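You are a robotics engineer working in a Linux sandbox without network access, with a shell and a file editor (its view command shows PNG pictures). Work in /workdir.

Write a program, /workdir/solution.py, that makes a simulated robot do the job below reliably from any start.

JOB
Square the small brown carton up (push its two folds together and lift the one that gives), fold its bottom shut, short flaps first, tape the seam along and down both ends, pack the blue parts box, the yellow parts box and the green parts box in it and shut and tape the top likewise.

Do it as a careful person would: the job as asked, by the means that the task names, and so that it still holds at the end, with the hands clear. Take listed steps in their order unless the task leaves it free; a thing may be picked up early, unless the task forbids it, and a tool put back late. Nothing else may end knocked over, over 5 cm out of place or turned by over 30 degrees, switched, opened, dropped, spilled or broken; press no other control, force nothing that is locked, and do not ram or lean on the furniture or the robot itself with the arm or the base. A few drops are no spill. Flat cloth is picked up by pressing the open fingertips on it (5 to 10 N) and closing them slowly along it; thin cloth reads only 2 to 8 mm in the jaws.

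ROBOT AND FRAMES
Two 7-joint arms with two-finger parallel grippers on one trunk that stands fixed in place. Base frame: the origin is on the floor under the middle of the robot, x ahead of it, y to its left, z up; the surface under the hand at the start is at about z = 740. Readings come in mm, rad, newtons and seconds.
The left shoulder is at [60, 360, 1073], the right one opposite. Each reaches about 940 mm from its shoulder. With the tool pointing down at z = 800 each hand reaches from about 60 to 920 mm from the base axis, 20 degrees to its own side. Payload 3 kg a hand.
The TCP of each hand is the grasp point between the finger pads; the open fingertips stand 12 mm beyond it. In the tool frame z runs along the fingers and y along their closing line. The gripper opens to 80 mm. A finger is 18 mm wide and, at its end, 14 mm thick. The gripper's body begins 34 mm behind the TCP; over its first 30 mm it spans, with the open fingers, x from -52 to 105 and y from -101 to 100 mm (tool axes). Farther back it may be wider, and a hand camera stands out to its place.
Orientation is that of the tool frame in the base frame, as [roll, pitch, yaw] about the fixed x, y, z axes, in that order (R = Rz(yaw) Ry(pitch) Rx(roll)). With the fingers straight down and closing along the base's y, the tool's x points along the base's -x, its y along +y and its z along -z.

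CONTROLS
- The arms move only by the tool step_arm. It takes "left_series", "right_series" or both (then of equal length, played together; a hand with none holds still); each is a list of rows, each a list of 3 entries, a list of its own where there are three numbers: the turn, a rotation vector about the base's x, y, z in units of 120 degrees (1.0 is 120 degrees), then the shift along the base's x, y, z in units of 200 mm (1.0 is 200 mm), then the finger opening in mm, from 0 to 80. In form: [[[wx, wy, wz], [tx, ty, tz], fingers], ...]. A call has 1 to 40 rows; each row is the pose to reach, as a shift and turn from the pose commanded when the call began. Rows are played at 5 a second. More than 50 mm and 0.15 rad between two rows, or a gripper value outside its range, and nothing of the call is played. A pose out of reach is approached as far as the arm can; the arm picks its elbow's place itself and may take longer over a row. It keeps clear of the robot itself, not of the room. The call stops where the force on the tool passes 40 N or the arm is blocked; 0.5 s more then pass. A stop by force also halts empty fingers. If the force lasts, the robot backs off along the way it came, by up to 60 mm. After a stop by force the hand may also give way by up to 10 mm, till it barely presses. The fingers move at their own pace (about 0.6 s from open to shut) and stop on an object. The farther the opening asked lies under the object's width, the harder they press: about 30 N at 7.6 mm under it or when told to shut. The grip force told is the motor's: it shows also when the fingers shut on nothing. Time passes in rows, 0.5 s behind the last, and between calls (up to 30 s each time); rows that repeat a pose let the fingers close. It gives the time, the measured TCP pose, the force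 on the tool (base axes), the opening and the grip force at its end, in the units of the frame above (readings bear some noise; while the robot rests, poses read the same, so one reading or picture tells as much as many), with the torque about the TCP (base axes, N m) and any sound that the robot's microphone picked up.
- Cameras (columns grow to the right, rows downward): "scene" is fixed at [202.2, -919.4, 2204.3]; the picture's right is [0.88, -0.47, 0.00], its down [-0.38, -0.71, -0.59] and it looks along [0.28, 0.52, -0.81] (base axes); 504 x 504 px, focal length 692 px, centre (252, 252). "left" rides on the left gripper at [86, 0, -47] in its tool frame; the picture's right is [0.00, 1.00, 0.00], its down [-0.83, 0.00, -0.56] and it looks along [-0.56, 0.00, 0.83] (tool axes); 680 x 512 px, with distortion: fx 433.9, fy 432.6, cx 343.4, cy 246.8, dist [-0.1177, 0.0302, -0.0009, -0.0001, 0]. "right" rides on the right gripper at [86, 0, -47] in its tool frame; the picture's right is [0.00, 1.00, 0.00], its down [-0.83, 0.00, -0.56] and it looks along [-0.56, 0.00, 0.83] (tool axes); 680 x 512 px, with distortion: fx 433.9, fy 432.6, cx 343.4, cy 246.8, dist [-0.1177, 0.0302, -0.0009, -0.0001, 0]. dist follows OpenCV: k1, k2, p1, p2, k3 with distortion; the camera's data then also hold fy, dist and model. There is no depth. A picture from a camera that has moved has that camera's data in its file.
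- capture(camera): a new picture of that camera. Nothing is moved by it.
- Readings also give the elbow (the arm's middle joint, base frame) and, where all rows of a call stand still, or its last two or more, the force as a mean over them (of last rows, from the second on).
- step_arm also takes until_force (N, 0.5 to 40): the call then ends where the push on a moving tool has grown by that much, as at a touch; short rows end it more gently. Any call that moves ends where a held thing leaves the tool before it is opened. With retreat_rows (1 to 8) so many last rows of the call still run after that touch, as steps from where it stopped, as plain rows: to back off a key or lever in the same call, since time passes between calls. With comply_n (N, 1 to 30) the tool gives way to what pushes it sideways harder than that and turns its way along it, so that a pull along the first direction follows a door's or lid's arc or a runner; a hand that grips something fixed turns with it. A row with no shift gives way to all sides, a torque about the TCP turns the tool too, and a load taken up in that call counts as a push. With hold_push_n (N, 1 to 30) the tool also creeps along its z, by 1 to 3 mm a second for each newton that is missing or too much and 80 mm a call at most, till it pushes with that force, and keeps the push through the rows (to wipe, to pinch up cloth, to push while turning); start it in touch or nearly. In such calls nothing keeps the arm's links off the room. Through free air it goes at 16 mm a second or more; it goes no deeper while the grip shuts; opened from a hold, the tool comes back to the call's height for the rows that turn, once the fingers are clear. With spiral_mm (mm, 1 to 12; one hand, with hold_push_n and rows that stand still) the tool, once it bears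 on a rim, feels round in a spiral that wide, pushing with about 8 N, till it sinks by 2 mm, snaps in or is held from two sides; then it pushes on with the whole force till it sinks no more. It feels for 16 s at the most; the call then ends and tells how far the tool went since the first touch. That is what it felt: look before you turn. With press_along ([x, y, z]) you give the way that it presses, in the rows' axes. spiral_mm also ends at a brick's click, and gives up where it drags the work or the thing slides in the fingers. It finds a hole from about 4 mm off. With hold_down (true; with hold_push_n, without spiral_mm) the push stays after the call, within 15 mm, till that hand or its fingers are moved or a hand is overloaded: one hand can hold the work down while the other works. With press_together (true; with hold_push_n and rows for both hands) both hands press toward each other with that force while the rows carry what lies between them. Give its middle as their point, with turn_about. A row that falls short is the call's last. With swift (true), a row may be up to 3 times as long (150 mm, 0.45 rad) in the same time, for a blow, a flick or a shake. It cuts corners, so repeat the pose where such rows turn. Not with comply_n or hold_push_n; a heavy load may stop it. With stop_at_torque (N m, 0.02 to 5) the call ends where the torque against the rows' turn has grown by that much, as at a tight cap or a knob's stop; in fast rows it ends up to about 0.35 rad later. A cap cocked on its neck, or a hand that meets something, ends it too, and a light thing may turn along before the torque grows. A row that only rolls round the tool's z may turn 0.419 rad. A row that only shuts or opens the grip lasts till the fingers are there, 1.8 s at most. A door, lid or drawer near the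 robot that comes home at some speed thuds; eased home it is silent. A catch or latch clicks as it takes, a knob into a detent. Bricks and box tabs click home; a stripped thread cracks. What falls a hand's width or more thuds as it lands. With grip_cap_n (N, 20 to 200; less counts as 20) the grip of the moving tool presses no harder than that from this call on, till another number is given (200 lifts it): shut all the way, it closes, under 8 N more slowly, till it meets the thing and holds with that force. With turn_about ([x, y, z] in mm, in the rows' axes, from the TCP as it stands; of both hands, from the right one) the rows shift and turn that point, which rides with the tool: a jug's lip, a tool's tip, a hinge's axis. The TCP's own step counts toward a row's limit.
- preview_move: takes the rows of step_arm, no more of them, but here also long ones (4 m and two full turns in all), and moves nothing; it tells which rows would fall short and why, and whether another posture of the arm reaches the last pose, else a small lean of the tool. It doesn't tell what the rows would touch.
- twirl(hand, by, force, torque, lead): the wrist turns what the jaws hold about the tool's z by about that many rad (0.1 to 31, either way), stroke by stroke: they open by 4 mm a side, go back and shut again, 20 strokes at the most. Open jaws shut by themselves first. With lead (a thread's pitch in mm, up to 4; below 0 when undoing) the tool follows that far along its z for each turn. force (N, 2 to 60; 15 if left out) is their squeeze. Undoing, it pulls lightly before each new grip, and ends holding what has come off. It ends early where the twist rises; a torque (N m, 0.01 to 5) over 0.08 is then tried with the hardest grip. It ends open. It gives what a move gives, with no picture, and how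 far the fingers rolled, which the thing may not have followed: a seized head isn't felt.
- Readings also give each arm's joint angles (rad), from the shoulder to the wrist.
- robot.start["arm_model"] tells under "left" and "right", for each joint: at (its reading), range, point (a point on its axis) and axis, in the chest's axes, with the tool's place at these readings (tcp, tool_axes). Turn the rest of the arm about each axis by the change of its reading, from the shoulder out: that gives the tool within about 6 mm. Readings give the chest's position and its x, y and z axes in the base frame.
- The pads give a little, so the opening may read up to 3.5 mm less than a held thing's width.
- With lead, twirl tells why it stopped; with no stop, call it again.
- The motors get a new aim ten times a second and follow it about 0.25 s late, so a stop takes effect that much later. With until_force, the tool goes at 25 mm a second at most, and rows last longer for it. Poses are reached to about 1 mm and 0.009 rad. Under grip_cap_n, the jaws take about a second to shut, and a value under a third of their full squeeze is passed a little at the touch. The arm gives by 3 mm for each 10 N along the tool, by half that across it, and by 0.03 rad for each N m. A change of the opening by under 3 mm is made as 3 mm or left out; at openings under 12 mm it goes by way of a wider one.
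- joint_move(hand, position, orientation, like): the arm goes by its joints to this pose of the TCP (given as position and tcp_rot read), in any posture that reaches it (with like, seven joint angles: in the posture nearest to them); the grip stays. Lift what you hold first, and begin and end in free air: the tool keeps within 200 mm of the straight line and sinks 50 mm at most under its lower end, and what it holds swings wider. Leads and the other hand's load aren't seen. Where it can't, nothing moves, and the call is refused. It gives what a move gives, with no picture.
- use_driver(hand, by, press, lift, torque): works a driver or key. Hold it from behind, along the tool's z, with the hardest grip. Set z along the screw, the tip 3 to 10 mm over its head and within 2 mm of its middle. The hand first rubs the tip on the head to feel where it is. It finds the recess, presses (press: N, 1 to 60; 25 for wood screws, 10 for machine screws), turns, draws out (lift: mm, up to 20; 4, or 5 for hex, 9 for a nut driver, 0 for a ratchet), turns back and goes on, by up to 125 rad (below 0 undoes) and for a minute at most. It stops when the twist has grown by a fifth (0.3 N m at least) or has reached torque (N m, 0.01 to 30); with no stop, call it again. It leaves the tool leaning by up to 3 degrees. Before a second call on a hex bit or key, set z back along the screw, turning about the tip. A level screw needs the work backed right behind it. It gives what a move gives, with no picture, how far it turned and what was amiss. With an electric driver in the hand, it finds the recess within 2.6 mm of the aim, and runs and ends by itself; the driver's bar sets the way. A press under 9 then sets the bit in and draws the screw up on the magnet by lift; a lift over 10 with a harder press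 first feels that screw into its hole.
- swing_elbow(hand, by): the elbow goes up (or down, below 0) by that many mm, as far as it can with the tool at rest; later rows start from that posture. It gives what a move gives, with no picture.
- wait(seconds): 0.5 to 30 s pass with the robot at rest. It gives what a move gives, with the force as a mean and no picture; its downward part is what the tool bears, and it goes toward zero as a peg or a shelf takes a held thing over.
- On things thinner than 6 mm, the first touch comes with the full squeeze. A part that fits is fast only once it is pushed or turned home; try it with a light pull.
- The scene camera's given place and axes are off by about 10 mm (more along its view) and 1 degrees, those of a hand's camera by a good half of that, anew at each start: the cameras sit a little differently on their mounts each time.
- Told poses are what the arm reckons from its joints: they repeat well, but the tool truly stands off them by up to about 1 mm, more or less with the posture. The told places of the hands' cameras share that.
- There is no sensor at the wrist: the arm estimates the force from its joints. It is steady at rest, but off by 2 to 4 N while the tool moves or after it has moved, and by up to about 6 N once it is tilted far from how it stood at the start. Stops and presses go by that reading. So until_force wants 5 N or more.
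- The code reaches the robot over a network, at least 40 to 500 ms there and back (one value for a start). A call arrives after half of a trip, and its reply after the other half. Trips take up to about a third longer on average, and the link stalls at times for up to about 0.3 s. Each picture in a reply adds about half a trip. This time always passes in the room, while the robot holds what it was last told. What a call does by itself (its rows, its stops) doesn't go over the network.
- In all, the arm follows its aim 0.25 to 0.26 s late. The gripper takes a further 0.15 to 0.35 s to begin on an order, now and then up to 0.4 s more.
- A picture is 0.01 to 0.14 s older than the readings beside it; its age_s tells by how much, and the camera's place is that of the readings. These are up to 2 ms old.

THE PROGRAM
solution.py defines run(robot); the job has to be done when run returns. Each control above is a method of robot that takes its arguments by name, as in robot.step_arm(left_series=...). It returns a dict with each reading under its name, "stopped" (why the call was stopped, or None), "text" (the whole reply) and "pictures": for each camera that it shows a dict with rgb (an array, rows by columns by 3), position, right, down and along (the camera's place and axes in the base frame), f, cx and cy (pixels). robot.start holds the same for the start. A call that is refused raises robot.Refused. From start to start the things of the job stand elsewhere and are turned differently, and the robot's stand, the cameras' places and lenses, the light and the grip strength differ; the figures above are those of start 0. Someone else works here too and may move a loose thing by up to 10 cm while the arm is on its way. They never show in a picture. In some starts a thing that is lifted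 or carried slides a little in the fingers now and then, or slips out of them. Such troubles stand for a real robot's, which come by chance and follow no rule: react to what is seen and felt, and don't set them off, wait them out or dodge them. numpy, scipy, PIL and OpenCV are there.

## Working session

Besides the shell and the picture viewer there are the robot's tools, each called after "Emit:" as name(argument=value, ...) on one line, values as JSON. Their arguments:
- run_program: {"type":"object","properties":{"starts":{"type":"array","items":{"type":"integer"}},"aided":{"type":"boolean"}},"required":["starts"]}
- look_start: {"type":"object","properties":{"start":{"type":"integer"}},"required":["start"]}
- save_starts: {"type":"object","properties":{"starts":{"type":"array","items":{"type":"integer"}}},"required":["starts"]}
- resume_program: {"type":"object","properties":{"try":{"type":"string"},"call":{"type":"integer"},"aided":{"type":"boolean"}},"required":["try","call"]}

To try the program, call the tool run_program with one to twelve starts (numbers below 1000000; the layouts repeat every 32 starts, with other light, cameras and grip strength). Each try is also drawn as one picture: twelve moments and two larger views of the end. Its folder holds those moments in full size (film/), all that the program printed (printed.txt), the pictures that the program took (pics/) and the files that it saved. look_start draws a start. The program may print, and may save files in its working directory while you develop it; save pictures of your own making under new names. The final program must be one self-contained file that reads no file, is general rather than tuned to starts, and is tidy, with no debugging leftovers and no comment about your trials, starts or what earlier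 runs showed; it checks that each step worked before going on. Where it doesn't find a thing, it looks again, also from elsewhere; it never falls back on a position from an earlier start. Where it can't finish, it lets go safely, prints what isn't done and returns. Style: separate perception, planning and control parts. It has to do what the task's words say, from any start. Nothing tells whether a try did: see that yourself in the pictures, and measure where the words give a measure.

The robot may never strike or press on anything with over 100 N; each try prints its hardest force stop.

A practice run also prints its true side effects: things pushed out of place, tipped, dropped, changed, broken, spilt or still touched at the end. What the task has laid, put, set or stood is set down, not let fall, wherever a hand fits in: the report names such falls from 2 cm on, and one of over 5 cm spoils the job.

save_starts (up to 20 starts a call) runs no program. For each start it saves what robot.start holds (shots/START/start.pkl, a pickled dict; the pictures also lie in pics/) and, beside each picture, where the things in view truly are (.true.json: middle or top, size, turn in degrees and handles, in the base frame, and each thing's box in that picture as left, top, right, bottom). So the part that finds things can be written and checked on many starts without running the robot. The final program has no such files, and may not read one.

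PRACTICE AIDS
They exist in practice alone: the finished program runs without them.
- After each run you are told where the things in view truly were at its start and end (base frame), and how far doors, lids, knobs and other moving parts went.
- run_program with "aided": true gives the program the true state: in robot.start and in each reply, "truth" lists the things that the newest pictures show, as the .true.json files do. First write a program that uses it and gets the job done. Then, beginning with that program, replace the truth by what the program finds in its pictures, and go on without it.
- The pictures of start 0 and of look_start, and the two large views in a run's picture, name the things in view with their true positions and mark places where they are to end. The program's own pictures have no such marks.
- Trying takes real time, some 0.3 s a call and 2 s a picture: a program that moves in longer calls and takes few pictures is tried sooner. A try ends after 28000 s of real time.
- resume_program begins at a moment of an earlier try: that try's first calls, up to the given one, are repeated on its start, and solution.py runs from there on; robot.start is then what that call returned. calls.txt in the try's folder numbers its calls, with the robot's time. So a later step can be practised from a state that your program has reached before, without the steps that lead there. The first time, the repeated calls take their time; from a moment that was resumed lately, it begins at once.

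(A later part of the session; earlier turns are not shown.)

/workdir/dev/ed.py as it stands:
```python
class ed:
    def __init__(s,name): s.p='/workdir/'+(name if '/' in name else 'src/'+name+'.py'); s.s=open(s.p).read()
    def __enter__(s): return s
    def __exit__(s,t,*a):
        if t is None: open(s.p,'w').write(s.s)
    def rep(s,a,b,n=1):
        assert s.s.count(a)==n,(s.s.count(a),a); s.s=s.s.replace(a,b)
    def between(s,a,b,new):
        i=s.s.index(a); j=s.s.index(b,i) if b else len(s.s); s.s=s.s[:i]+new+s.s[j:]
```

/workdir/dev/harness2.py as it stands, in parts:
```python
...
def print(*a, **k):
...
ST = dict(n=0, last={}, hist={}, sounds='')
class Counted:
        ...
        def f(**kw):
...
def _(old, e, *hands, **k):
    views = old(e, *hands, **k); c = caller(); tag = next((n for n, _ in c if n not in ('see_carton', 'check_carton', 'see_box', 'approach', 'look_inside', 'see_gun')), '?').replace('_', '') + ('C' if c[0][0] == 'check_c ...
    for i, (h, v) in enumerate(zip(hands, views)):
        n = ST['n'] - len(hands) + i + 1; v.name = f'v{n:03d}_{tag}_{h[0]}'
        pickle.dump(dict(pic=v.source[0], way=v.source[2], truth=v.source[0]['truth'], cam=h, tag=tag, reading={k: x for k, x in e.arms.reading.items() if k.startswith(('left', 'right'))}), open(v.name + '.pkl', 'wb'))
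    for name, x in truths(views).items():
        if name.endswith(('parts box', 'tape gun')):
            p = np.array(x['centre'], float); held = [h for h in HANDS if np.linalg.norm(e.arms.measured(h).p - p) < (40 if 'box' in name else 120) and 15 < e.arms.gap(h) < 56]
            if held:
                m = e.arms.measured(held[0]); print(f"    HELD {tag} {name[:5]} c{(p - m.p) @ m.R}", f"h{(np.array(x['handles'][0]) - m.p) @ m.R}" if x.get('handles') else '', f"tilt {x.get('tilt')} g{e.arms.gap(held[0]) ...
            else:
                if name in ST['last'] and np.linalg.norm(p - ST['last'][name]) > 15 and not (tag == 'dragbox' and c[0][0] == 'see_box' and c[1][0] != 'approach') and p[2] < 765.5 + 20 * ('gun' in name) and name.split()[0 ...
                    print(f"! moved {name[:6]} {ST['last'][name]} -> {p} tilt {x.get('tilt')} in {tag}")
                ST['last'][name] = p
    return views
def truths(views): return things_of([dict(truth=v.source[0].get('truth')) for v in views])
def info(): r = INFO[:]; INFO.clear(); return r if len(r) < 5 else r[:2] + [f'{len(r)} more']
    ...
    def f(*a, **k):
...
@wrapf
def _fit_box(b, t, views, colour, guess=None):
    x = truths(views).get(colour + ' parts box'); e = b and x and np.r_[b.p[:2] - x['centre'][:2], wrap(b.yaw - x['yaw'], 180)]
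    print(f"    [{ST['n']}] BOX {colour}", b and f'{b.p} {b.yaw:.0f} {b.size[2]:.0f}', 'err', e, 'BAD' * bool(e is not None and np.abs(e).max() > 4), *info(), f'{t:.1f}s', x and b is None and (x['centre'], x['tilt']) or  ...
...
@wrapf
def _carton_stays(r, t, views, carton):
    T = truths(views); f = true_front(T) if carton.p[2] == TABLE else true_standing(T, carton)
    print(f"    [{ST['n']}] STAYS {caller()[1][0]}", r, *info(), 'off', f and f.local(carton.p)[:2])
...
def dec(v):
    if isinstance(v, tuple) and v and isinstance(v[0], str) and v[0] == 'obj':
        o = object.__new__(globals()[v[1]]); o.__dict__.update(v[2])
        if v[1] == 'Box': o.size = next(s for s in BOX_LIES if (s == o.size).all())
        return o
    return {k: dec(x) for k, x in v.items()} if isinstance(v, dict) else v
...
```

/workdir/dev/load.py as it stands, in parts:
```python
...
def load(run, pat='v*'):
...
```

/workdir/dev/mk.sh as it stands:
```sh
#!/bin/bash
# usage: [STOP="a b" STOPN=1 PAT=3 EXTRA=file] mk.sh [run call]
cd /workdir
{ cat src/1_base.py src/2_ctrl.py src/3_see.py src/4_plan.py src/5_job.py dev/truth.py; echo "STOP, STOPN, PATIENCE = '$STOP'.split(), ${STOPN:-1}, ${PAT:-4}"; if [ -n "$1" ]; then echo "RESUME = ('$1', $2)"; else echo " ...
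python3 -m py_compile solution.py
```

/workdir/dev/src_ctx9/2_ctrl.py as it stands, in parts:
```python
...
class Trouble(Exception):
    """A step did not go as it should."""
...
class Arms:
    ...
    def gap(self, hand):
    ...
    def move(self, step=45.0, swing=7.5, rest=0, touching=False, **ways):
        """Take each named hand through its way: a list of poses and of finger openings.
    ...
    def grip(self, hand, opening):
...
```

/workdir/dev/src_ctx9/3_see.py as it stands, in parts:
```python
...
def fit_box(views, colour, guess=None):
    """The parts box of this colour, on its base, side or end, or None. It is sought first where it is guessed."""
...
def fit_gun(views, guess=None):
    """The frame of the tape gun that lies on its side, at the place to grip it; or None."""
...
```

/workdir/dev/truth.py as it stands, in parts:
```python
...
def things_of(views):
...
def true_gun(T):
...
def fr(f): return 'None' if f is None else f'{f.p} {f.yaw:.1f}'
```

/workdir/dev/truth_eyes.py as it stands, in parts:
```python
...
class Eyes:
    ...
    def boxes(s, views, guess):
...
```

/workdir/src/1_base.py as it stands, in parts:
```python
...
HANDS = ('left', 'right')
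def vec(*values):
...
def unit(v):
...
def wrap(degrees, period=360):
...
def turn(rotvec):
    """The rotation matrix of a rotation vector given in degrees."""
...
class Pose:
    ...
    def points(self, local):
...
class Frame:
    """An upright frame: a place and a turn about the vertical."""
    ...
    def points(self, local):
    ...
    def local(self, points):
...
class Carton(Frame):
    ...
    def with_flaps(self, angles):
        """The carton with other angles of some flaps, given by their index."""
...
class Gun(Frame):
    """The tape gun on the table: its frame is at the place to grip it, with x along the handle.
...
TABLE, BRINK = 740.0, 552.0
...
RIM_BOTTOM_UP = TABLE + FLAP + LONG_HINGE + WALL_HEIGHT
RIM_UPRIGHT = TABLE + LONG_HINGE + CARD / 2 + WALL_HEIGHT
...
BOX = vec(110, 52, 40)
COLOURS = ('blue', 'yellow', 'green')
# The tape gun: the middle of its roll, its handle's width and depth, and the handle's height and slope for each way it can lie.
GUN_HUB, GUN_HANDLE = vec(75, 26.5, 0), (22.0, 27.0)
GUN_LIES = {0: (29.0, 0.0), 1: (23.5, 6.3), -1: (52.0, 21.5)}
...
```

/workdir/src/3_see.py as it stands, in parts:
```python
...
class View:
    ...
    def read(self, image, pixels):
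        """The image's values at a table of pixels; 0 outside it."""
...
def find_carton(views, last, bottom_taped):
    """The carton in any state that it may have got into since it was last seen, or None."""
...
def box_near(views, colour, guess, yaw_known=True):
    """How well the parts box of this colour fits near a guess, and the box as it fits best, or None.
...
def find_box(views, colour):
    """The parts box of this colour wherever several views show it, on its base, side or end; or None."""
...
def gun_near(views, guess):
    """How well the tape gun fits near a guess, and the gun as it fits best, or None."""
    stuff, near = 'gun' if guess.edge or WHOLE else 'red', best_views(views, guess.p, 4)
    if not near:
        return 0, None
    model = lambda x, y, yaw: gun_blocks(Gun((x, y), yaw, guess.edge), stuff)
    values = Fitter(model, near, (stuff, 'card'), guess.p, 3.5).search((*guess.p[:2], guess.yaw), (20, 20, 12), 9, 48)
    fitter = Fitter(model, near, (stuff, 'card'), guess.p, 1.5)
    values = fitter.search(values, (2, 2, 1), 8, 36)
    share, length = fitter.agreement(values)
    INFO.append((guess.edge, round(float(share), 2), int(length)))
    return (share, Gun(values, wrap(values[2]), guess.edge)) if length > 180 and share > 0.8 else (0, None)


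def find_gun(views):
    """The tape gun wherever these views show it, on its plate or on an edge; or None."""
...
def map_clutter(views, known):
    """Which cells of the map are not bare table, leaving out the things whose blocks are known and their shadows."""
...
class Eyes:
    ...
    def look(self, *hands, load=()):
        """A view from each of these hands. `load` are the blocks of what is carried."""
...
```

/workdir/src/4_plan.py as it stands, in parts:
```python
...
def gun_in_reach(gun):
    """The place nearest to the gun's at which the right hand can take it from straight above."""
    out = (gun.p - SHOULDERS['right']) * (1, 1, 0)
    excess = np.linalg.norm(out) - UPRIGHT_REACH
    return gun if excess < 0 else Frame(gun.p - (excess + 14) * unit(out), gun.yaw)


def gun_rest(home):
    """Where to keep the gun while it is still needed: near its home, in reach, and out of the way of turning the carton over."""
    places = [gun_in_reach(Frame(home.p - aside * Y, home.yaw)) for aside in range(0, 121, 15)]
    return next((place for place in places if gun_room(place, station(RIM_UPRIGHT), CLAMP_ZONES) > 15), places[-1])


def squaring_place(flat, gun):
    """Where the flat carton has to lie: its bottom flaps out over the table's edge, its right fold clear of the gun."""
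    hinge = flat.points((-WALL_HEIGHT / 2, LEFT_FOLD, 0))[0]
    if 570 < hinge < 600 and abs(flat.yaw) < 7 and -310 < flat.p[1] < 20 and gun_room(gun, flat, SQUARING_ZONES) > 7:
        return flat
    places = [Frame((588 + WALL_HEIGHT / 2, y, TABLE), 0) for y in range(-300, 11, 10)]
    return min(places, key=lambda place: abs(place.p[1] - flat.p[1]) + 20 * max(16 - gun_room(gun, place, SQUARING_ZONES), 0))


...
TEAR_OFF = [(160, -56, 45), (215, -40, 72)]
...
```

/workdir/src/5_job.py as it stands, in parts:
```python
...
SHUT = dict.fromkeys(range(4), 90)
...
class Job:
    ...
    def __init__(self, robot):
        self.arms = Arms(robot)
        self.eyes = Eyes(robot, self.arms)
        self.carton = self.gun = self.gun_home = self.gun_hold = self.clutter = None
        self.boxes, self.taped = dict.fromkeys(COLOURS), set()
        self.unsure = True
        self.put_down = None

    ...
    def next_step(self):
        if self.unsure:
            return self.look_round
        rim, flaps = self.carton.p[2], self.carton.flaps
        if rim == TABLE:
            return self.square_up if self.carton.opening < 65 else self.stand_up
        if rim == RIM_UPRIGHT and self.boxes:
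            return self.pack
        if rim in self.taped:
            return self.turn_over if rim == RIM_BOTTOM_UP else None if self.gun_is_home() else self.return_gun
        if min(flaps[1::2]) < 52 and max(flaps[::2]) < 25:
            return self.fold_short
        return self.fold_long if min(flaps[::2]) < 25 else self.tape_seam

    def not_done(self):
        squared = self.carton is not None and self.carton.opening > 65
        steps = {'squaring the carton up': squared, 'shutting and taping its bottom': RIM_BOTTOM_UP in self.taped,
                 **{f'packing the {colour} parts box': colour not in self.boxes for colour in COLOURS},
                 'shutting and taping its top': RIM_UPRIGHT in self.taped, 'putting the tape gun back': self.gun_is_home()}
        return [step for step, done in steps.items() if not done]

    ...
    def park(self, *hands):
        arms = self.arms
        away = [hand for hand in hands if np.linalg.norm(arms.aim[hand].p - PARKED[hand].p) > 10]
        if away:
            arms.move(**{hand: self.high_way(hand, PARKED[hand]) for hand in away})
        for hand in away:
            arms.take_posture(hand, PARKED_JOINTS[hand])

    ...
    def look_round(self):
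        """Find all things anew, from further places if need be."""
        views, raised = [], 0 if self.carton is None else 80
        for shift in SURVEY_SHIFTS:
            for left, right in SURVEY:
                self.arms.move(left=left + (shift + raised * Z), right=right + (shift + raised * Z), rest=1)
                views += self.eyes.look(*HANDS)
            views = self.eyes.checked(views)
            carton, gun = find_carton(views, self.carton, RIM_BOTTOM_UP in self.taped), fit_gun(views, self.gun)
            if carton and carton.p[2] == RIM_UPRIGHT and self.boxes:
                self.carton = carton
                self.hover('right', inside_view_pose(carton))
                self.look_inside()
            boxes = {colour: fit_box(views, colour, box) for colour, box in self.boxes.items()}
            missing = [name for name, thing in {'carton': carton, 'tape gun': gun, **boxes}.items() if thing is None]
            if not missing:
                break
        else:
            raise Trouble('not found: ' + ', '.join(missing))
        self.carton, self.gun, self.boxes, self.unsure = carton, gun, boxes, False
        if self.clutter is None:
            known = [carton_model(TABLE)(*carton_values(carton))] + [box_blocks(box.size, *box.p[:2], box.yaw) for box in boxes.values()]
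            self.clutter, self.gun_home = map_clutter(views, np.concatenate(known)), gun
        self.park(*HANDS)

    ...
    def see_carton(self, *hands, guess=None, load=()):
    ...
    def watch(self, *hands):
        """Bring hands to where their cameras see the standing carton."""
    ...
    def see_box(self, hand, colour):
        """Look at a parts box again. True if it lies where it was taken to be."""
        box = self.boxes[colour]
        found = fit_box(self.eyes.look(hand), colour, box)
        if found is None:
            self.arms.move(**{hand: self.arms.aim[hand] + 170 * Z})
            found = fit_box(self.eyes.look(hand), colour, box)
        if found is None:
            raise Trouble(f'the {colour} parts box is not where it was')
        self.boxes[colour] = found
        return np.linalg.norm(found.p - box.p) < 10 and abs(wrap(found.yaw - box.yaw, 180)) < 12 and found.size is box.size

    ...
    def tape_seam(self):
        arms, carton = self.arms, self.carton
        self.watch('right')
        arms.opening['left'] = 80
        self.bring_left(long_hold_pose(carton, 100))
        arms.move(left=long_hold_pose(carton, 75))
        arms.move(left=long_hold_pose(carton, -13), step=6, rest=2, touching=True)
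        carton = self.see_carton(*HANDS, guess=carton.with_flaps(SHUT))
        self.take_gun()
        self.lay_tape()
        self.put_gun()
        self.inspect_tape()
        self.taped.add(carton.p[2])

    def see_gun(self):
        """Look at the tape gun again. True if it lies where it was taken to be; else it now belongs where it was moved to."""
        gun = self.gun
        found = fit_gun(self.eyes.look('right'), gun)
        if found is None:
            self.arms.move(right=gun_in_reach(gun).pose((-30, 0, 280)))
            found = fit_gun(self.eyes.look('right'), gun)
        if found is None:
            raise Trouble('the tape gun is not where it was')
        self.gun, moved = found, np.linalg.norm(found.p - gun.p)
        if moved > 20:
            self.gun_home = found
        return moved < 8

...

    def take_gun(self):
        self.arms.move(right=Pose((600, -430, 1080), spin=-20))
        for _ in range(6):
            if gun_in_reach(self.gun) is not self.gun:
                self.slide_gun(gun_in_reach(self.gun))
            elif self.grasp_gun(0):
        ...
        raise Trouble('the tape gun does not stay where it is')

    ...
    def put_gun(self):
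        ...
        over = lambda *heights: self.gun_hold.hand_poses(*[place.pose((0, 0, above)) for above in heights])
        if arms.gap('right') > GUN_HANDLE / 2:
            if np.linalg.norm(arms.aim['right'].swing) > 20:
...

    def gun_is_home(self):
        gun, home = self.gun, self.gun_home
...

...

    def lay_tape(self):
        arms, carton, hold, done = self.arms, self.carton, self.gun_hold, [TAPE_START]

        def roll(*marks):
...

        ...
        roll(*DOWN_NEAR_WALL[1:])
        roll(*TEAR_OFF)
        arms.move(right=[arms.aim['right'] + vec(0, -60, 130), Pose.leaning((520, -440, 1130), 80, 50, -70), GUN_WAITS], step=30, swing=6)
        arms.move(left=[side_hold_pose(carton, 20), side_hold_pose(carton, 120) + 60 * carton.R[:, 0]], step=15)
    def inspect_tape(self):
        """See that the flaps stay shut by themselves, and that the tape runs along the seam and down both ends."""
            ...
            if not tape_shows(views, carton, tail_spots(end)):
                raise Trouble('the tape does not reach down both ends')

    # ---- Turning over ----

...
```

```bash
cd /workdir; python3 dev/show.py 070_start123 3 0.7 448 451 454 457 460 463; python3 - <<'E'
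exec(open('/workdir/dev/load.py').read())
for n,d in load('070_start123','v45[14]*'):
    T=things_of([d]); print(n,T.get('red tape gun'))
for n,d in load('070_start123','v00*'):
    T=things_of([d]); 
    if 'red tape gun' in T: print(n,T.get('red tape gun')); break
E
```

```text
Traceback (most recent call last):
  File "/workdir/dev/show.py", line 8, in <module>
    ims+=[ims[0]*0]*(-len(ims)%cols); cv2.imwrite('/tmp/m.png',np.vstack([np.hstack(ims[i:i+cols]) for i in range(0,len(ims),cols)])); print(len(ims),'ok')
          ~~~^^^
IndexError: list index out of range
```

View /tmp/m.png

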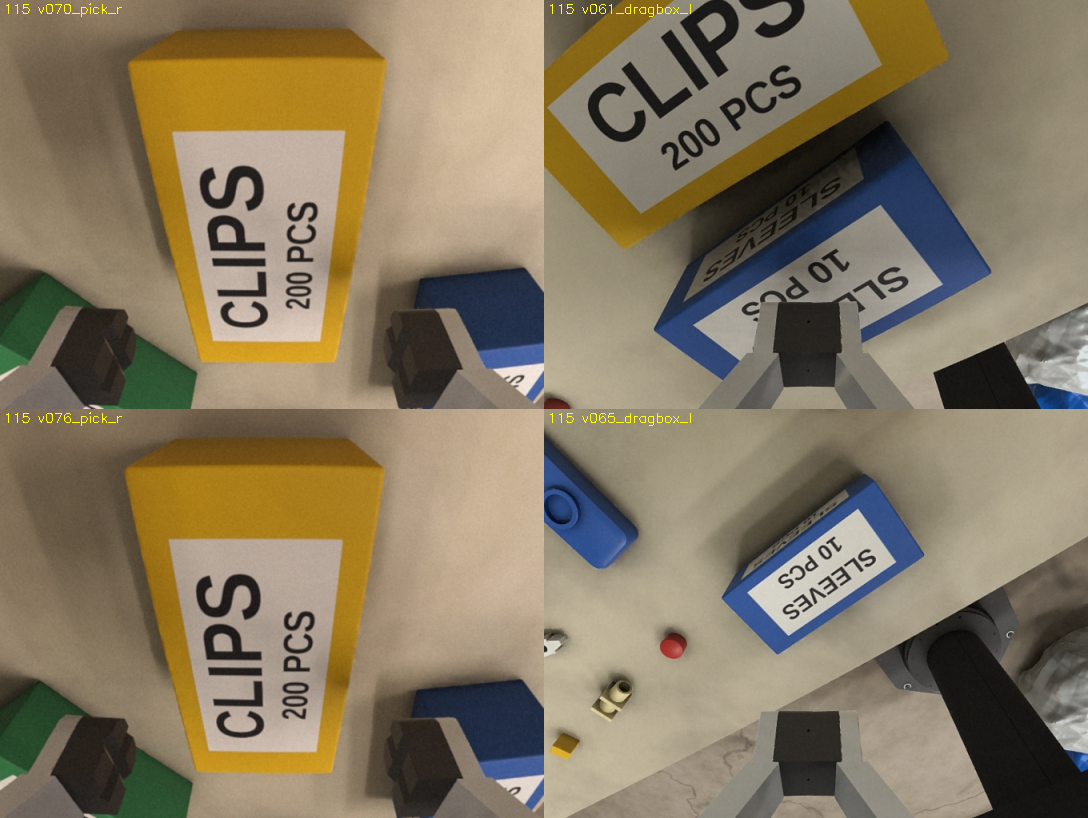

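```bash
cd /workdir; ls runs/070_start123 | wc -l; ls runs/070_start123 | tr '\n' ' ' | cut -c1-3000; df -h /workdir | tail -1; sed -n 236,260p runs/070_start123/log.txt | cut -c1-220
```

```text
182
calls.txt clutter.png film film.png log.txt pics printed.txt solution.py state.pkl v002_lookround_l.pkl v003_lookround_r.pkl v005_lookround_l.pkl v006_lookround_r.pkl v008_lookround_l.pkl v009_lookround_r.pkl v011_lookround_l.pkl v012_lookround_r.pkl v014_lookround_l.pkl v015_lookround_r.pkl v017_lookround_l.pkl v018_lookround_r.pkl v022_pick_l.pkl v024_pick_l.pkl v026_pick_l.pkl v028_pick_l.pkl v035_liftbox_l.pkl v039_slidecarton_l.pkl v040_slidecarton_r.pkl v042_slidecartonC_l.pkl v047_slidecarton_l.pkl v048_slidecarton_r.pkl v051_pushfolds_l.pkl v052_pushfolds_r.pkl v054_pushfoldsC_l.pkl v055_pushfoldsC_r.pkl v061_prop_l.pkl v067_prop_l.pkl v068_prop_r.pkl v070_standupC_r.pkl v081_standup_l.pkl v082_standup_r.pkl v085_foldshortC_l.pkl v090_foldshort_l.pkl v091_foldshort_r.pkl v094_foldshortC_l.pkl v099_foldshort_l.pkl v100_foldshort_r.pkl v105_foldlongC_r.pkl v115_foldlong_l.pkl v116_foldlong_r.pkl v119_foldlongC_r.pkl v126_foldlong_l.pkl v127_foldlong_r.pkl v132_tapeseam_l.pkl v133_tapeseam_r.pkl v136_graspgun_r.pkl v138_graspgun_r.pkl v141_takegun_r.pkl v144_seegunhold_r.pkl v167_lookround_l.pkl v168_lookround_r.pkl v170_lookround_l.pkl v171_lookround_r.pkl v173_lookround_l.pkl v174_lookround_r.pkl v176_lookround_l.pkl v177_lookround_r.pkl v179_lookround_l.pkl v180_lookround_r.pkl v182_lookround_l.pkl v183_lookround_r.pkl v192_tapeseam_l.pkl v193_tapeseam_r.pkl v196_graspgun_r.pkl v198_graspgun_r.pkl v204_releasegun_r.pkl v206_graspgun_r.pkl v208_graspgun_r.pkl v211_takegun_r.pkl v214_seegunhold_r.pkl v229_seegunhold_r.pkl v234_releasegun_r.pkl v239_inspecttape_l.pkl v240_inspecttape_r.pkl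 v244_inspecttape_r.pkl v247_inspecttape_r.pkl v251_turnoverC_l.pkl v252_turnoverC_r.pkl v261_turnover_l.pkl v262_turnover_r.pkl v267_pick_r.pkl v269_pick_r.pkl v274_pack_l.pkl v275_pack_r.pkl v286_pack_r.pkl v287_pack_l.pkl v288_pack_r.pkl v291_pick_r.pkl v293_pick_r.pkl v298_pack_l.pkl v299_pack_r.pkl v310_pack_r.pkl v311_pack_l.pkl v312_pack_r.pkl v316_pick_l.pkl v318_pick_l.pkl v325_lookround_l.pkl v326_lookround_r.pkl v328_lookround_l.pkl v329_lookround_r.pkl v331_lookround_l.pkl v332_lookround_r.pkl v334_lookround_l.pkl v335_lookround_r.pkl v337_lookround_l.pkl v338_lookround_r.pkl v340_lookround_l.pkl v341_lookround_r.pkl v345_lookround_r.pkl v348_pick_l.pkl v350_pick_l.pkl v357_liftbox_l.pkl v361_pick_r.pkl v363_pick_r.pkl v368_pack_l.pkl v369_pack_r.pkl v376_pack_r.pkl v377_pack_l.pkl v378_pack_r.pkl v382_foldshortC_l.pkl v387_foldshort_l.pkl v388_foldshort_r.pkl v391_foldshortC_l.pkl v396_foldshort_l.pkl v397_foldshort_r.pkl v402_foldlongC_r.pkl v412_foldlong_l.pkl v413_foldlong_r.pkl v416_foldlongC_r.pkl v423_foldlong_l.pkl v424_foldlong_r.pkl v429_tapeseam_l.pkl v430_tapeseam_r.pkl v433_graspgun_r.pkl v435_graspgun_r.pkl v438_takegun_r.pkl v446_lookround_l.pkl v447_lookround_r.pkl v449_lookround_l.pkl v450_lookround_r.pkl v452_lookround_l.pkl v453_lookround_r.pkl v455_lookround_l.pkl v456_lookround_r.pkl v458_lookround_l.pkl v459_lookround_r.pkl
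/dev/vda        252G   11G   71G  13% /
    [430] CARTON see_carton [ 670.3 -213.7  839.6] 81.0 op90.4 [90. 90. 90. 90.] err[ 0.3  0.2  0.8 -0.4] [-0. -0. -0.  0.] (8, 0.9, 1375, 0.91) 1.1s 
    [433] GUN [ 776.1 -617.8  769. ] -5.0 err [-0.5 -1.9  0. ] (1.0, 415) 0.1s
    [435] GUN [ 778.3 -618.   769. ] -4.8 err [ 1.7 -1.9  0.2] (0.98, 226) 0.1s
    [437] inhand grasp_gun red t c[-38.   19.2   0.1] h[55.7  0.7  0.6] tilt 0 g21.8 z769
    HELD takegun red t c[-38.   19.2   0.1] h[55.7  0.7  0.6] tilt 0 g21.8
  [439] take_gun:1681 | r lag[0. 0. 0.] F[ 2.4  2.  -0.4] g0.0 thud stopped in row 10 (right hand): the held thing left the tool 
! slip at [array([ 676., -557.,  925.])] [('take_gun', 1681), ('tape_seam', 1623)] thud
! thud in [('take_gun', 1681), ('tape_seam', 1623)]
Trouble in tape_seam: the held thing has slipped out.
  [443] withdraw:1384 | l lag[-0.9 -2.7 11.1] F[-1.2 -0.7 -2.4] g79.5   
== look_round @444 t=1146
    [462] CARTON look_round [ 671.1 -215.6  839.6] 80.7 op90.9 [54. 84. 69. 82.] err[-1.4 -1.3  0.5  0.1] [ 1. -4. 16. -6.] (8, 0.98, 3787, 0.84) 1.5s 
    [462] GUN None err None (0.44, 934) (0.47, 1189) 17 more 7.3s
    [480] CARTON look_round [ 670.7 -215.7  839.6] 80.6 op91.0 [54. 84. 64. 89.] err[-1.6 -0.9  0.3  0.2] [ 1. -4. 11.  1.] (8, 0.98, 4550, 0.88) 2.1s 
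    [480] GUN None err None (0.47, 1329) (0.58, 1479) 25 more 10.2s
    [498] CARTON look_round [ 670.5 -216.3  839.6] 80.6 op91.4 [55. 85. 67. 80.] err[-2.2 -0.9  0.3  0.6] [ 2. -3. 15. -8.] (8, 0.95, 4298, 0.81) 1.7s 
    [498] GUN None err None (0.47, 1329) (0.58, 1479) 25 more 10.1s
Trouble in look_round: not found: tape gun.
== look_round @502 t=1285
Not done: shutting and taping its top.
```

```bash
cd /workdir; python3 dev/show.py 070_start123 3 0.7 447 450 453 456 459 438; python3 - <<'E'
exec(open('/workdir/dev/load.py').read())
for n,d in load('070_start123','v45[06]*'):
    T=things_of([d]); print(n,T.get('red tape gun'))
for n,d in load('070_start123','v00*'):
    T=things_of([d]); 
    if 'red tape gun' in T: print(n,T.get('red tape gun')); break
E
```

```text
6 ok
v450_lookround_r None
v456_lookround_r {'name': 'red tape gun', 'centre': [729.0, -638.0, 786.0], 'size': [307.0, 125.0, 58.0], 'yaw': -6.0, 'tilt': 90, 'foot_top_z': [706.0, 865.0], 'handles': [[639.0, -628.0, 758.0]]}
```

View /tmp/m.png

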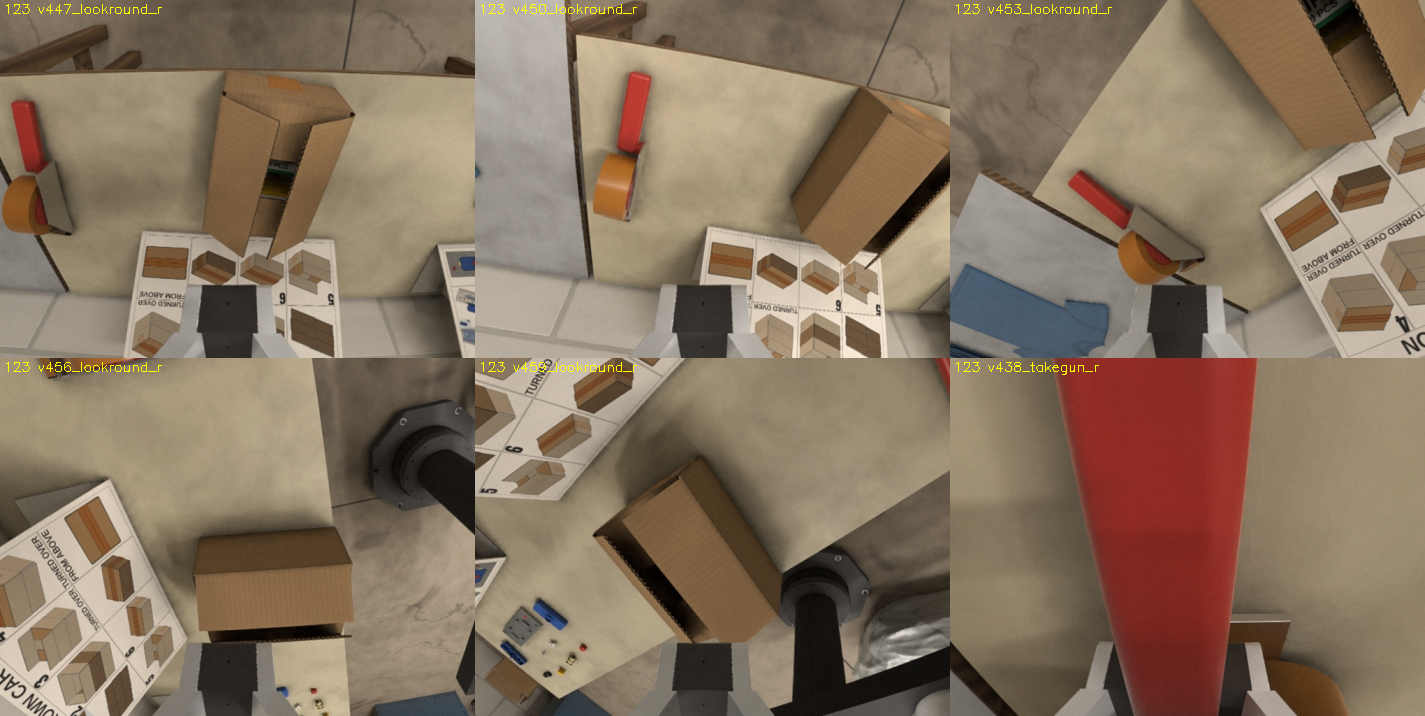

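```bash
cd /workdir; cp -r src dev/src_ctx10; cat > /tmp/e1.py <<'E'
import sys; sys.path.insert(0,'/workdir/dev')
from ed import ed
with ed('3_see') as f:
    f.rep("'gun' if guess.edge or WHOLE else 'red'", "'gun' if guess.edge else 'red'")
    f.rep("""    return (share, Gun(values, wrap(values[2]), guess.edge)) if length > 180 and share > 0.8 else (0, None)""",
          """    fits = length > 180 and share > (0.7 if guess.edge else 0.8)
    return (share, Gun(values, 40 + wrap(values[2] - 40), guess.edge)) if fits else (0, None)""")
with ed('4_plan') as f:
    f.rep("Frame(gun.p - (excess + 14) * unit(out), gun.yaw)", "Gun(gun.p - (excess + 14) * unit(out), gun.yaw, gun.edge)")
    f.rep("gun_in_reach(Frame(home.p - aside * Y, home.yaw))", "gun_in_reach(Gun(home.p - aside * Y, home.yaw))")
    f.rep('''def squaring_place(''', '''def handle_pose(gun, back, above=0.0):
    """The right hand's pose on the gun's handle, `back` from the usual place."""
    return gun.pose(gun.tilt @ (-back * X) + above * Z)


def tipping_way(gun, back):
    """The right hand's poses that roll a gun from its edge toward its plate, till it would go on by itself."""
    pivot = vec(0, 29 * gun.edge, TABLE - gun.p[2])
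    arm = gun.local(handle_pose(gun, back).p) - pivot
    return [gun.pose(pivot + turn(-angle * gun.edge * X) @ arm + angle / 5 * Z, -90 * gun.edge, angle) for angle in range(6, 37, 6)]


def squaring_place(''')
with ed('5_job') as f:
    f.rep("self.boxes, self.taped = dict.fromkeys(COLOURS), set()", "self.boxes, self.taped, self.just_taped = dict.fromkeys(COLOURS), set(), False")
    f.rep("""        rim, flaps = self.carton.p[2], self.carton.flaps
""", """        if self.gun.edge:
            return self.right_gun
        if self.just_taped:
            return self.inspect_tape
        rim, flaps = self.carton.p[2], self.carton.flaps
""")
    f.rep("""            return self.turn_over if rim == RIM_BOTTOM_UP else None if self.gun_is_home() else self.return_gun
""", """            return self.return_gun if not self.gun_is_in_place() else self.turn_over if rim == RIM_BOTTOM_UP else None
""")
    f.rep("'putting the tape gun back': self.gun_is_home()}", "'putting the tape gun back': self.gun_is_in_place()}")
    f.rep("""            carton, gun = find_carton(views, self.carton, RIM_BOTTOM_UP in self.taped), fit_gun(views, self.gun)
""", """            carton = find_carton(views, self.carton, RIM_BOTTOM_UP in self.taped)
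            gun = self.gun and gun_near(views, self.gun)[1] or find_gun(views)
""")
    f.rep("boxes = {colour: fit_box(views, colour, box) for colour, box in self.boxes.items()}",
          "boxes = {colour: box and box_near(views, colour, box)[1] or find_box(views, colour) for colour, box in self.boxes.items()}")
    f.rep("""        self.carton, self.gun, self.boxes, self.unsure = carton, gun, boxes, False
""", """        self.carton, self.gun, self.boxes, self.unsure = carton, gun, boxes, False
        self.gun_home = self.gun_home or gun
""")
    f.rep("self.clutter, self.gun_home = map_clutter(views, np.concatenate(known)), gun", "self.clutter = map_clutter(views, np.concatenate(known))")
    f.rep("""        found = fit_box(self.eyes.look(hand), colour, box)
        if found is None:
            self.arms.move(**{hand: self.arms.aim[hand] + 170 * Z})
            found = fit_box(self.eyes.look(hand), colour, box)
""", """        found = box_near(self.eyes.look(hand), colour, box)[1]
        if found is None:
            self.arms.move(**{hand: self.arms.aim[hand] + 120 * Z})
            found = box_near(self.eyes.look(hand), colour, box)[1]
""")
    f.rep(" < 12 and found.size is box.size", " < 12")
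    f.rep("""        self.put_gun()
        self.inspect_tape()
        self.taped.add(carton.p[2])
""", """        self.put_gun()
""")
    f.rep("        carton = self.see_carton(*HANDS, guess=carton.with_flaps(SHUT))\n        self.take_gun()", "        self.see_carton(*HANDS, guess=carton.with_flaps(SHUT))\n        self.take_gun()")
    f.between("    def see_gun(self):", "    def take_gun(self):", '''    def find_gun_near(self, place):
        """The gun as the right hand's camera sees it near a place, from farther off if need be; or None."""
        found = gun_near(self.eyes.look('right'), place)[1]
        if found is None:
            self.arms.move(right=gun_in_reach(place).pose((-30, 0, 280)))
            views = self.eyes.look('right')
            found = gun_near(views, place)[1] or find_gun(views)
        return found

    def see_gun(self):
        """Look at the tape gun again. True if it lies where it was taken to be; else it now belongs where it was moved to."""
        gun, found = self.gun, self.find_gun_near(self.gun)
        moved = np.inf if found is None else np.linalg.norm(found.p - gun.p)
        if moved > 20 and not gun.edge:
            self.gun_home = found
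        if found is None or found.edge != gun.edge:
            raise Trouble('the tape gun is not where it was')
        self.gun = found
        return moved < 8

    def grasp_gun(self, back):
        """Shut the fingers on the gun's handle, `back` from the usual place. False if the gun has been moved."""
        arms, pose = self.arms, lambda above: handle_pose(self.gun, back, above)
        arms.opening['right'] = 60
        arms.move(right=[arms.aim['right'] + max(pose(170).p[2] - arms.aim['right'].p[2], 0) * Z, pose(170)])
        if not self.see_gun():
            return False
        gun = self.gun
        arms.move(right=pose(45), step=35)
        if not self.see_gun():
            return False
        self.gun = gun
        arms.move(right=pose(0), step=25)
        self.put_down = lambda: arms.grip('right', 60)
        if abs(arms.grip('right', 0) - GUN_HANDLE[abs(gun.edge)]) > 3:
            raise Trouble('the tape gun is not in the fingers')
        return True

    def release_gun(self, place):
        self.put_down = None
        self.arms.grip('right', 60)
        self.arms.move(right=self.arms.aim['right'] + 170 * Z)
        found = self.find_gun_near(place)
        if found is None:
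            raise Trouble('the tape gun is not where it was put')
        self.gun = found

    def slide_gun(self, place):
        """Slide the gun over the table by the end of its handle, which is nearer to the robot."""
        if self.grasp_gun(85):
            self.arms.move(right=handle_pose(place, 85), step=10, swing=3, rest=1, touching=True)
            self.release_gun(place)

    def right_gun(self):
        """Slide a gun that has fallen on its edge to where it has room, and tip it back onto its plate."""
        arms, rest, edge = self.arms, gun_rest(self.gun_home), self.gun.edge
        place = Gun(rest.points((0, 45 - 30 * edge, 0)), rest.yaw, edge)
        self.park(*HANDS)
        if self.grasp_gun(45):
            arms.move(right=[handle_pose(place, 45), *tipping_way(place, 45)], step=10, swing=3, rest=1, touching=True)
            self.put_down, self.unsure = None, True
            arms.grip('right', 55)
            arms.move(right=arms.aim['right'] + -70 * arms.aim['right'].R[:, 2], step=8)
            self.park('right')

''')
    f.rep("if arms.gap('right') > GUN_HANDLE / 2:", "if arms.gap('right') > GUN_HANDLE[0] / 2:")
    f.between("    def gun_is_home(self):", "    def lay_tape(self):", '''    def gun_place(self):
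        return self.gun_home if RIM_UPRIGHT in self.taped else gun_rest(self.gun_home)

    def gun_is_in_place(self):
        if self.gun_home is None:
            return True
        gun, place = self.gun, self.gun_place()
        return np.linalg.norm(gun.p - place.p) < 22 and abs(wrap(gun.yaw - place.yaw)) < 12 and not gun.edge

    def return_gun(self):
        self.park(*HANDS)
        self.slide_gun(self.gun_place())

''')
    f.rep("""        roll(*TEAR_OFF)
""", """        self.just_taped = True
        roll(*TEAR_OFF)
""")
    f.rep("""        arms = self.arms
        self.park(*HANDS)
        self.watch(*HANDS)
        views = self.eyes.look(*HANDS)
""", """        arms, self.just_taped = self.arms, False
        self.park(*HANDS)
        self.watch(*HANDS)
        views = self.eyes.look(*HANDS)
""")
    f.rep("""                raise Trouble('the tape does not reach down both ends')
""", """                raise Trouble('the tape does not reach down both ends')
        self.taped.add(carton.p[2])
""")
with ed('dev/harness2.py') as f:
    f.between("@wrapf\ndef _fit_box", "@wrapf\ndef _carton_stays", '''def inner(): return any(sys._getframe(k).f_code.co_name in ('find_box', 'find_gun') for k in (3, 4))
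def say_box(b, t, views, colour):
    x = truths(views).get(colour + ' parts box'); e = b and x and np.r_[b.p[:2] - x['centre'][:2], wrap(b.yaw - x['yaw'], 180)]
    print(f"    [{ST['n']}] BOX {colour}", b and f'{b.p} {b.yaw:.0f} {b.size[2]:.0f}', 'err', e, 'BAD' * bool(e is not None and np.abs(e).max() > 4), *info(), f'{t:.1f}s', x and b is None and (x['centre'], x['tilt']) or '')
def say_gun(g, t, views):
    T = truths(views); x = true_gun(T); print(f"    [{ST['n']}] GUN", fr(g), g and g.edge, 'err', g and x and np.r_[x.local(g.p)[:2], g.yaw - x.yaw], *info(), f'{t:.1f}s', x and T['red tape gun']['tilt'] > 2 and T['red tape gun'] or '')
@wrapf
def _box_near(r, t, views, colour, *a):
    if not inner(): say_box(r[1], t, views, colour)
@wrapf
def _find_box(b, t, views, colour): say_box(b, t, views, colour)
@wrapf
def _gun_near(r, t, views, guess):
    if not inner(): say_gun(r[1], t, views)
@wrapf
def _find_gun(g, t, views): say_gun(g, t, views)
''')
    f.rep("""        o = object.__new__(globals()[v[1]]); o.__dict__.update(v[2])
""", """        o = object.__new__(globals()[v[1]]); o.__dict__.update(v[2])
        if v[1] == 'Frame': o = Gun(o.p, o.yaw)
""")
    f.rep("'look_inside', 'see_gun'))", "'look_inside', 'see_gun', 'find_gun_near'))")
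E
python3 /tmp/e1.py && grep -n "fit_box\|fit_gun\|GUN_HEIGHT\|gun_is_home" src/*.py; STOP="tape_seam" dev/mk.sh 070_start123 444 && echo built
```

```text
built
```

Emit:
resume_program(try="runs/070_start123", call=444, aided=true)

```text
start 123: the program ran to its end; ended at 1457 s after 128 calls; force stops 0; side effects: none; picture: runs/071_start123/film.png
truly, at the start (base frame, mm): small brown carton middle [682.0, -214.0, 742.0], turned -98.0 degrees; blue parts box middle [642.0, 138.0, 760.0], turned -179.0 degrees; small brown carton inside top [638.0, -208.0, 828.0], turned -98.0 degrees; yellow parts box middle [756.0, 23.0, 760.0], turned 97.0 degrees; green parts box middle [809.0, 172.0, 760.0], turned 167.0 degrees; small brown carton back bottom flap middle [566.0, -370.0, 752.0], turned to 0.0 degrees (shut 90.0, open 0.0); red button middle [640.0, 280.0, 746.0], turned -90.0 degrees; small brown carton right bottom flap middle [566.0, -405.0, 745.0], turned to -0.0 degrees (shut 90.0, open 0.0); small brown carton front bottom flap middle [589.0, -201.0, 742.0], turned to 0.0 degrees (shut 90.0, open 0.0); small brown carton back wall middle [659.0, -382.0, 752.0], turned to 178.0 degrees (shut 90.0, open 0.0); small brown carton left bottom flap middle [598.0, -167.0, 749.0], turned to 0.0 degrees (shut 90.0, open 0.0); cream shaft socket middle [633.0, 359.0, 750.0], turned -80.0 degrees; small brown carton right wall middle [655.0, -417.0, 745.0], turned to 2.0 degrees (shut 90.0, open 0.0); blue upper shell middle [760.0, 260.0, 750.0], turned 5.0 degrees; small brown carton left wall middle [687.0, -179.0, 749.0], turned to 2.0 degrees (shut 90.0, open 0.0); white catch middle [699.0, 365.0, 745.0], turned -105.0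 degrees
truly, at the end (base frame, mm): small brown carton middle [657.0, -300.0, 792.0], turned 170.0 degrees; cream shaft socket middle [633.0, 359.0, 750.0], turned -80.0 degrees; yellow lock block middle [620.0, 455.0, 748.0], turned -70.0 degrees; red button middle [640.0, 280.0, 746.0], turned -90.0 degrees; white catch middle [699.0, 365.0, 745.0], turned -105.0 degrees; steel spring middle [695.0, 445.0, 744.0], turned -90.0 degrees; small brown carton front top flap middle [662.0, -266.0, 869.0], turned to 52.8 degrees (shut 90.0, open 0.0); red tape gun middle [729.0, -642.0, 786.0], turned -6.0 degrees; blue upper shell middle [760.0, 260.0, 750.0], turned 5.0 degrees
truly, parts that move: small brown carton back bottom flap turns from 90 (shut) to 0 (open) degrees: 0 at the start, -3 to 90.3 on the way, 90 at the end; small brown carton right bottom flap turns from 90 (shut) to 0 (open) degrees: -0 at the start, -0 to 117.4 on the way, 89.7 at the end; small brown carton front bottom flap turns from 90 (shut) to 0 (open) degrees: 0 at the start, -4 to 90.3 on the way, 90 at the end; small brown carton back wall turns from 90 (shut) to 0 (open) degrees: 178 at the start, 90.1 to 178 on the way, 90.8 at the end; small brown carton left bottom flap turns from 90 (shut) to 0 (open) degrees: 0 at the start, 0 to 116.8 on the way, 89.7 at the end; small brown carton right wall turns from 90 (shut) to 0 (open) degrees: 2 at the start, 2 to 89.9 on the way, 89.2 at the end; small brown carton left wall turns from 90 (shut) to 0 (open) degrees: 2 at the start, 2 to 89.9 on the way, 89.2 at the end; small brown carton back top flap turns from 90 (shut) to 0 (open) degrees: 0 at the start, -0.5 to 90.3 on the way, 52.8 at the end
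[473] Trouble in right_gun: the tape gun is not in the fingers.
[505] Trouble in right_gun: the tape gun is not in the fingers.
[537] Trouble in right_gun: the tape gun is not in the fingers.
[569] Trouble in right_gun: the tape gun is not in the fingers.
[572] Not done: shutting and taping its top; putting the tape gun back.
```

```bash
cd /workdir; cut -c1-260 runs/071_start123/log.txt | head -24; ls runs/071_start123 | grep -v lookround | tr '\n' ' '; python3 dev/show.py 071_start123 2 0.9 467 469
```

```text
== look_round @444 t=1146
    [462] CARTON look_round [ 670.9 -215.6  839.6] 80.7 op90.9 [54. 90. 69. 82.] err[-1.4 -1.2  0.5  0.1] [ 1.  2. 16. -6.] (8, 0.98, 3769, 0.84) 1.6s 
    [462] GUN None None err None (0, 0.46, 1126) 0.4s {'name': 'red tape gun', 'centre': [729.0, -638.0, 786.0], 'size': [307.0, 125.0, 58.0], 'yaw': -6.0, 'tilt': 90, 'foot_top_z': [706.0, 865.0], 'handles': [[639.0, -628.0, 758.0]]}
    [462] GUN [ 696.4 -637.5  763.5] -8.0 1 err [ 1.1 -3.5 -2. ] (0, 0.48, 1174) (0, 0.25, 951) 48 more 20.0s {'name': 'red tape gun', 'centre': [729.0, -638.0, 786.0], 'size': [307.0, 125.0, 58.0], 'yaw': -6.0, 'tilt': 90, 'foot_top_z': [706.0, 865.0], 'handl
== right_gun @465 t=1205
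    [467] GUN [ 693.  -636.4  763.5] -7.1 1 err [-2.4 -2.7 -1.1] (1, 0.83, 520) 0.1s {'name': 'red tape gun', 'centre': [729.0, -638.0, 786.0], 'size': [307.0, 125.0, 58.0], 'yaw': -6.0, 'tilt': 90, 'foot_top_z': [706.0, 865.0], 'handles': [[639.0, -628.0, 758
    [469] GUN None None err None (1, 0.57, 427) 0.1s {'name': 'red tape gun', 'centre': [729.0, -638.0, 786.0], 'size': [307.0, 125.0, 58.0], 'yaw': -6.0, 'tilt': 90, 'foot_top_z': [706.0, 865.0], 'handles': [[639.0, -628.0, 758.0]]}
    [471] GUN [ 694.5 -637.   763.5] -7.0 1 err [-0.9 -3.1 -1. ] (1, 0.85, 529) 0.3s {'name': 'red tape gun', 'centre': [729.0, -638.0, 786.0], 'size': [307.0, 125.0, 58.0], 'yaw': -6.0, 'tilt': 90, 'foot_top_z': [706.0, 865.0], 'handles': [[639.0, -628.0, 758
    [473] inhand grasp_gun red t c[-80.7   1.4 -27.2] h[9.8 1.3 1.1] tilt 90 g34.0 z759
Trouble in right_gun: the tape gun is not in the fingers.
== look_round @476 t=1228
    [494] CARTON look_round [ 671.4 -215.8  839.6] 80.7 op90.7 [54. 89. 53. 83.] err[-1.6 -1.7  0.5 -0.1] [ 1.  1.  1. -5.] (8, 0.99, 4249, 0.92) 1.8s 
    [494] GUN [ 695.3 -637.9  763.5] -8.4 1 err [ 0.1 -2.9 -1.4] (1, 0.74, 1494) 0.4s {'name': 'red tape gun', 'centre': [729.0, -639.0, 786.0], 'size': [307.0, 125.0, 58.0], 'yaw': -7.0, 'tilt': 90, 'foot_top_z': [706.0, 865.0], 'handles': [[639.0, -628.0, 75
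== right_gun @497 t=1268
    [499] GUN [ 692.9 -637.9  763.5] -6.8 1 err [-2.3 -3.3  0.2] (1, 0.97, 508) 0.1s {'name': 'red tape gun', 'centre': [729.0, -639.0, 786.0], 'size': [307.0, 125.0, 58.0], 'yaw': -7.0, 'tilt': 90, 'foot_top_z': [706.0, 865.0], 'handles': [[639.0, -628.0, 758
    [501] GUN None None err None (1, 0.53, 429) 0.1s {'name': 'red tape gun', 'centre': [729.0, -639.0, 786.0], 'size': [307.0, 125.0, 58.0], 'yaw': -7.0, 'tilt': 90, 'foot_top_z': [706.0, 865.0], 'handles': [[639.0, -628.0, 758.0]]}
    [503] GUN [ 694.7 -637.1  763.5] -7.7 1 err [-0.6 -2.2 -0.7] (1, 0.86, 529) 0.2s {'name': 'red tape gun', 'centre': [729.0, -639.0, 786.0], 'size': [307.0, 125.0, 58.0], 'yaw': -7.0, 'tilt': 90, 'foot_top_z': [706.0, 865.0], 'handles': [[639.0, -628.0, 758
    [505] inhand grasp_gun red t c[-80.3   1.2 -28. ] h[10.3  1.2  0.2] tilt 90 g34.0 z758
Trouble in right_gun: the tape gun is not in the fingers.
== look_round @508 t=1291
    [526] CARTON look_round [ 671.2 -215.7  839.6] 80.7 op90.7 [54. 88. 53. 83.] err[-1.5 -1.5  0.4 -0.1] [ 1.  0.  1. -5.] (8, 0.99, 4242, 0.92) 1.7s 
    [526] GUN None None err None (1, 0.68, 1834) 0.4s {'name': 'red tape gun', 'centre': [729.0, -641.0, 786.0], 'size': [307.0, 125.0, 58.0], 'yaw': -7.0, 'tilt': 90, 'foot_top_z': [706.0, 865.0], 'handles': [[639.0, -630.0, 758.0]]}
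    [526] GUN [ 695.3 -639.4  763.5] -7.7 1 err [ 0.  -2.5 -0.7] (0, 0.49, 1155) (0, 0.25, 922) 48 more 22.0s {'name': 'red tape gun', 'centre': [729.0, -641.0, 786.0], 'size': [307.0, 125.0, 58.0], 'yaw': -7.0, 'tilt': 90, 'foot_top_z': [706.0, 865.0], 'handl
== right_gun @529 t=1351
calls.txt film film.png log.txt pics printed.txt solution.py state.pkl v467_graspgun_r.pkl v469_graspgun_r.pkl v471_graspgun_r.pkl v499_graspgun_r.pkl v501_graspgun_r.pkl v503_graspgun_r.pkl v531_graspgun_r.pkl v533_graspgun_r.pkl v535_graspgun_r.pkl v563_graspgun_r.pkl v565_graspgun_r.pkl v567_graspgun_r.pkl 2 ok
```

```bash
cd /workdir; sed -i 's/(22.0, 27.0)/(22.0, 34.0)/' src/1_base.py; STOP="tape_seam" PAT=1 dev/mk.sh 070_start123 444 && echo built
```

```text
built
```

Emit:
resume_program(try="runs/070_start123", call=444, aided=true)

```text
start 123: the program ran to its end; ended at 1281 s after 55 calls; force stops 0; side effects: none; picture: runs/072_start123/film.png
truly, at the start (base frame, mm): small brown carton middle [682.0, -214.0, 742.0], turned -98.0 degrees; blue parts box middle [642.0, 138.0, 760.0], turned -179.0 degrees; small brown carton inside top [638.0, -208.0, 828.0], turned -98.0 degrees; yellow parts box middle [756.0, 23.0, 760.0], turned 97.0 degrees; green parts box middle [809.0, 172.0, 760.0], turned 167.0 degrees; small brown carton back bottom flap middle [566.0, -370.0, 752.0], turned to 0.0 degrees (shut 90.0, open 0.0); red button middle [640.0, 280.0, 746.0], turned -90.0 degrees; small brown carton right bottom flap middle [566.0, -405.0, 745.0], turned to -0.0 degrees (shut 90.0, open 0.0); small brown carton front bottom flap middle [589.0, -201.0, 742.0], turned to 0.0 degrees (shut 90.0, open 0.0); small brown carton back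 wall middle [659.0, -382.0, 752.0], turned to 178.0 degrees (shut 90.0, open 0.0); small brown carton left bottom flap middle [598.0, -167.0, 749.0], turned to 0.0 degrees (shut 90.0, open 0.0); cream shaft socket middle [633.0, 359.0, 750.0], turned -80.0 degrees; small brown carton right wall middle [655.0, -417.0, 745.0], turned to 2.0 degrees (shut 90.0, open 0.0); blue upper shell middle [760.0, 260.0, 750.0], turned 5.0 degrees; small brown carton left wall middle [687.0, -179.0, 749.0], turned to 2.0 degrees (shut 90.0, open 0.0); white catch middle [699.0, 365.0, 745.0], turned -105.0 degrees
truly, at the end (base frame, mm): small brown carton middle [657.0, -300.0, 792.0], turned 170.0 degrees; cream shaft socket middle [633.0, 359.0, 750.0], turned -80.0 degrees; yellow lock block middle [620.0, 455.0, 748.0], turned -70.0 degrees; red button middle [640.0, 280.0, 746.0], turned -90.0 degrees; white catch middle [699.0, 365.0, 745.0], turned -105.0 degrees; steel spring middle [695.0, 445.0, 744.0], turned -90.0 degrees; small brown carton front top flap middle [662.0, -266.0, 869.0], turned to 52.8 degrees (shut 90.0, open 0.0); blue upper shell middle [760.0, 260.0, 750.0], turned 5.0 degrees
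truly, parts that move: small brown carton back bottom flap turns from 90 (shut) to 0 (open) degrees: 0 at the start, 0 to 90 on the way, 90 at the end; small brown carton right bottom flap turns from 90 (shut) to 0 (open) degrees: -0 at the start, -0 to 89.7 on the way, 89.7 at the end; small brown carton front bottom flap turns from 90 (shut) to 0 (open) degrees: 0 at the start, 0 to 90 on the way, 90 at the end; small brown carton back wall turns from 90 (shut) to 0 (open) degrees: 178 at the start, 90.8 to 178 on the way, 90.8 at the end; small brown carton left bottom flap turns from 90 (shut) to 0 (open) degrees: 0 at the start, 0 to 89.7 on the way, 89.7 at the end; small brown carton right wall turns from 90 (shut) to 0 (open) degrees: 2 at the start, 2 to 89.2 on the way, 89.2 at the end; small brown carton left wall turns from 90 (shut) to 0 (open) degrees: 2 at the start, 2 to 89.2 on the way, 89.2 at the end; small brown carton front top flap turns from 90 (shut) to 0 (open) degrees: 52.8 at the start, 52.8 to 52.8 on the way, 52.8 at the end
[490] ! moved red ta [ 729. -638.  786.] -> [ 816. -574.  769.] tilt 0 in lookround
[499] ! stopped
```

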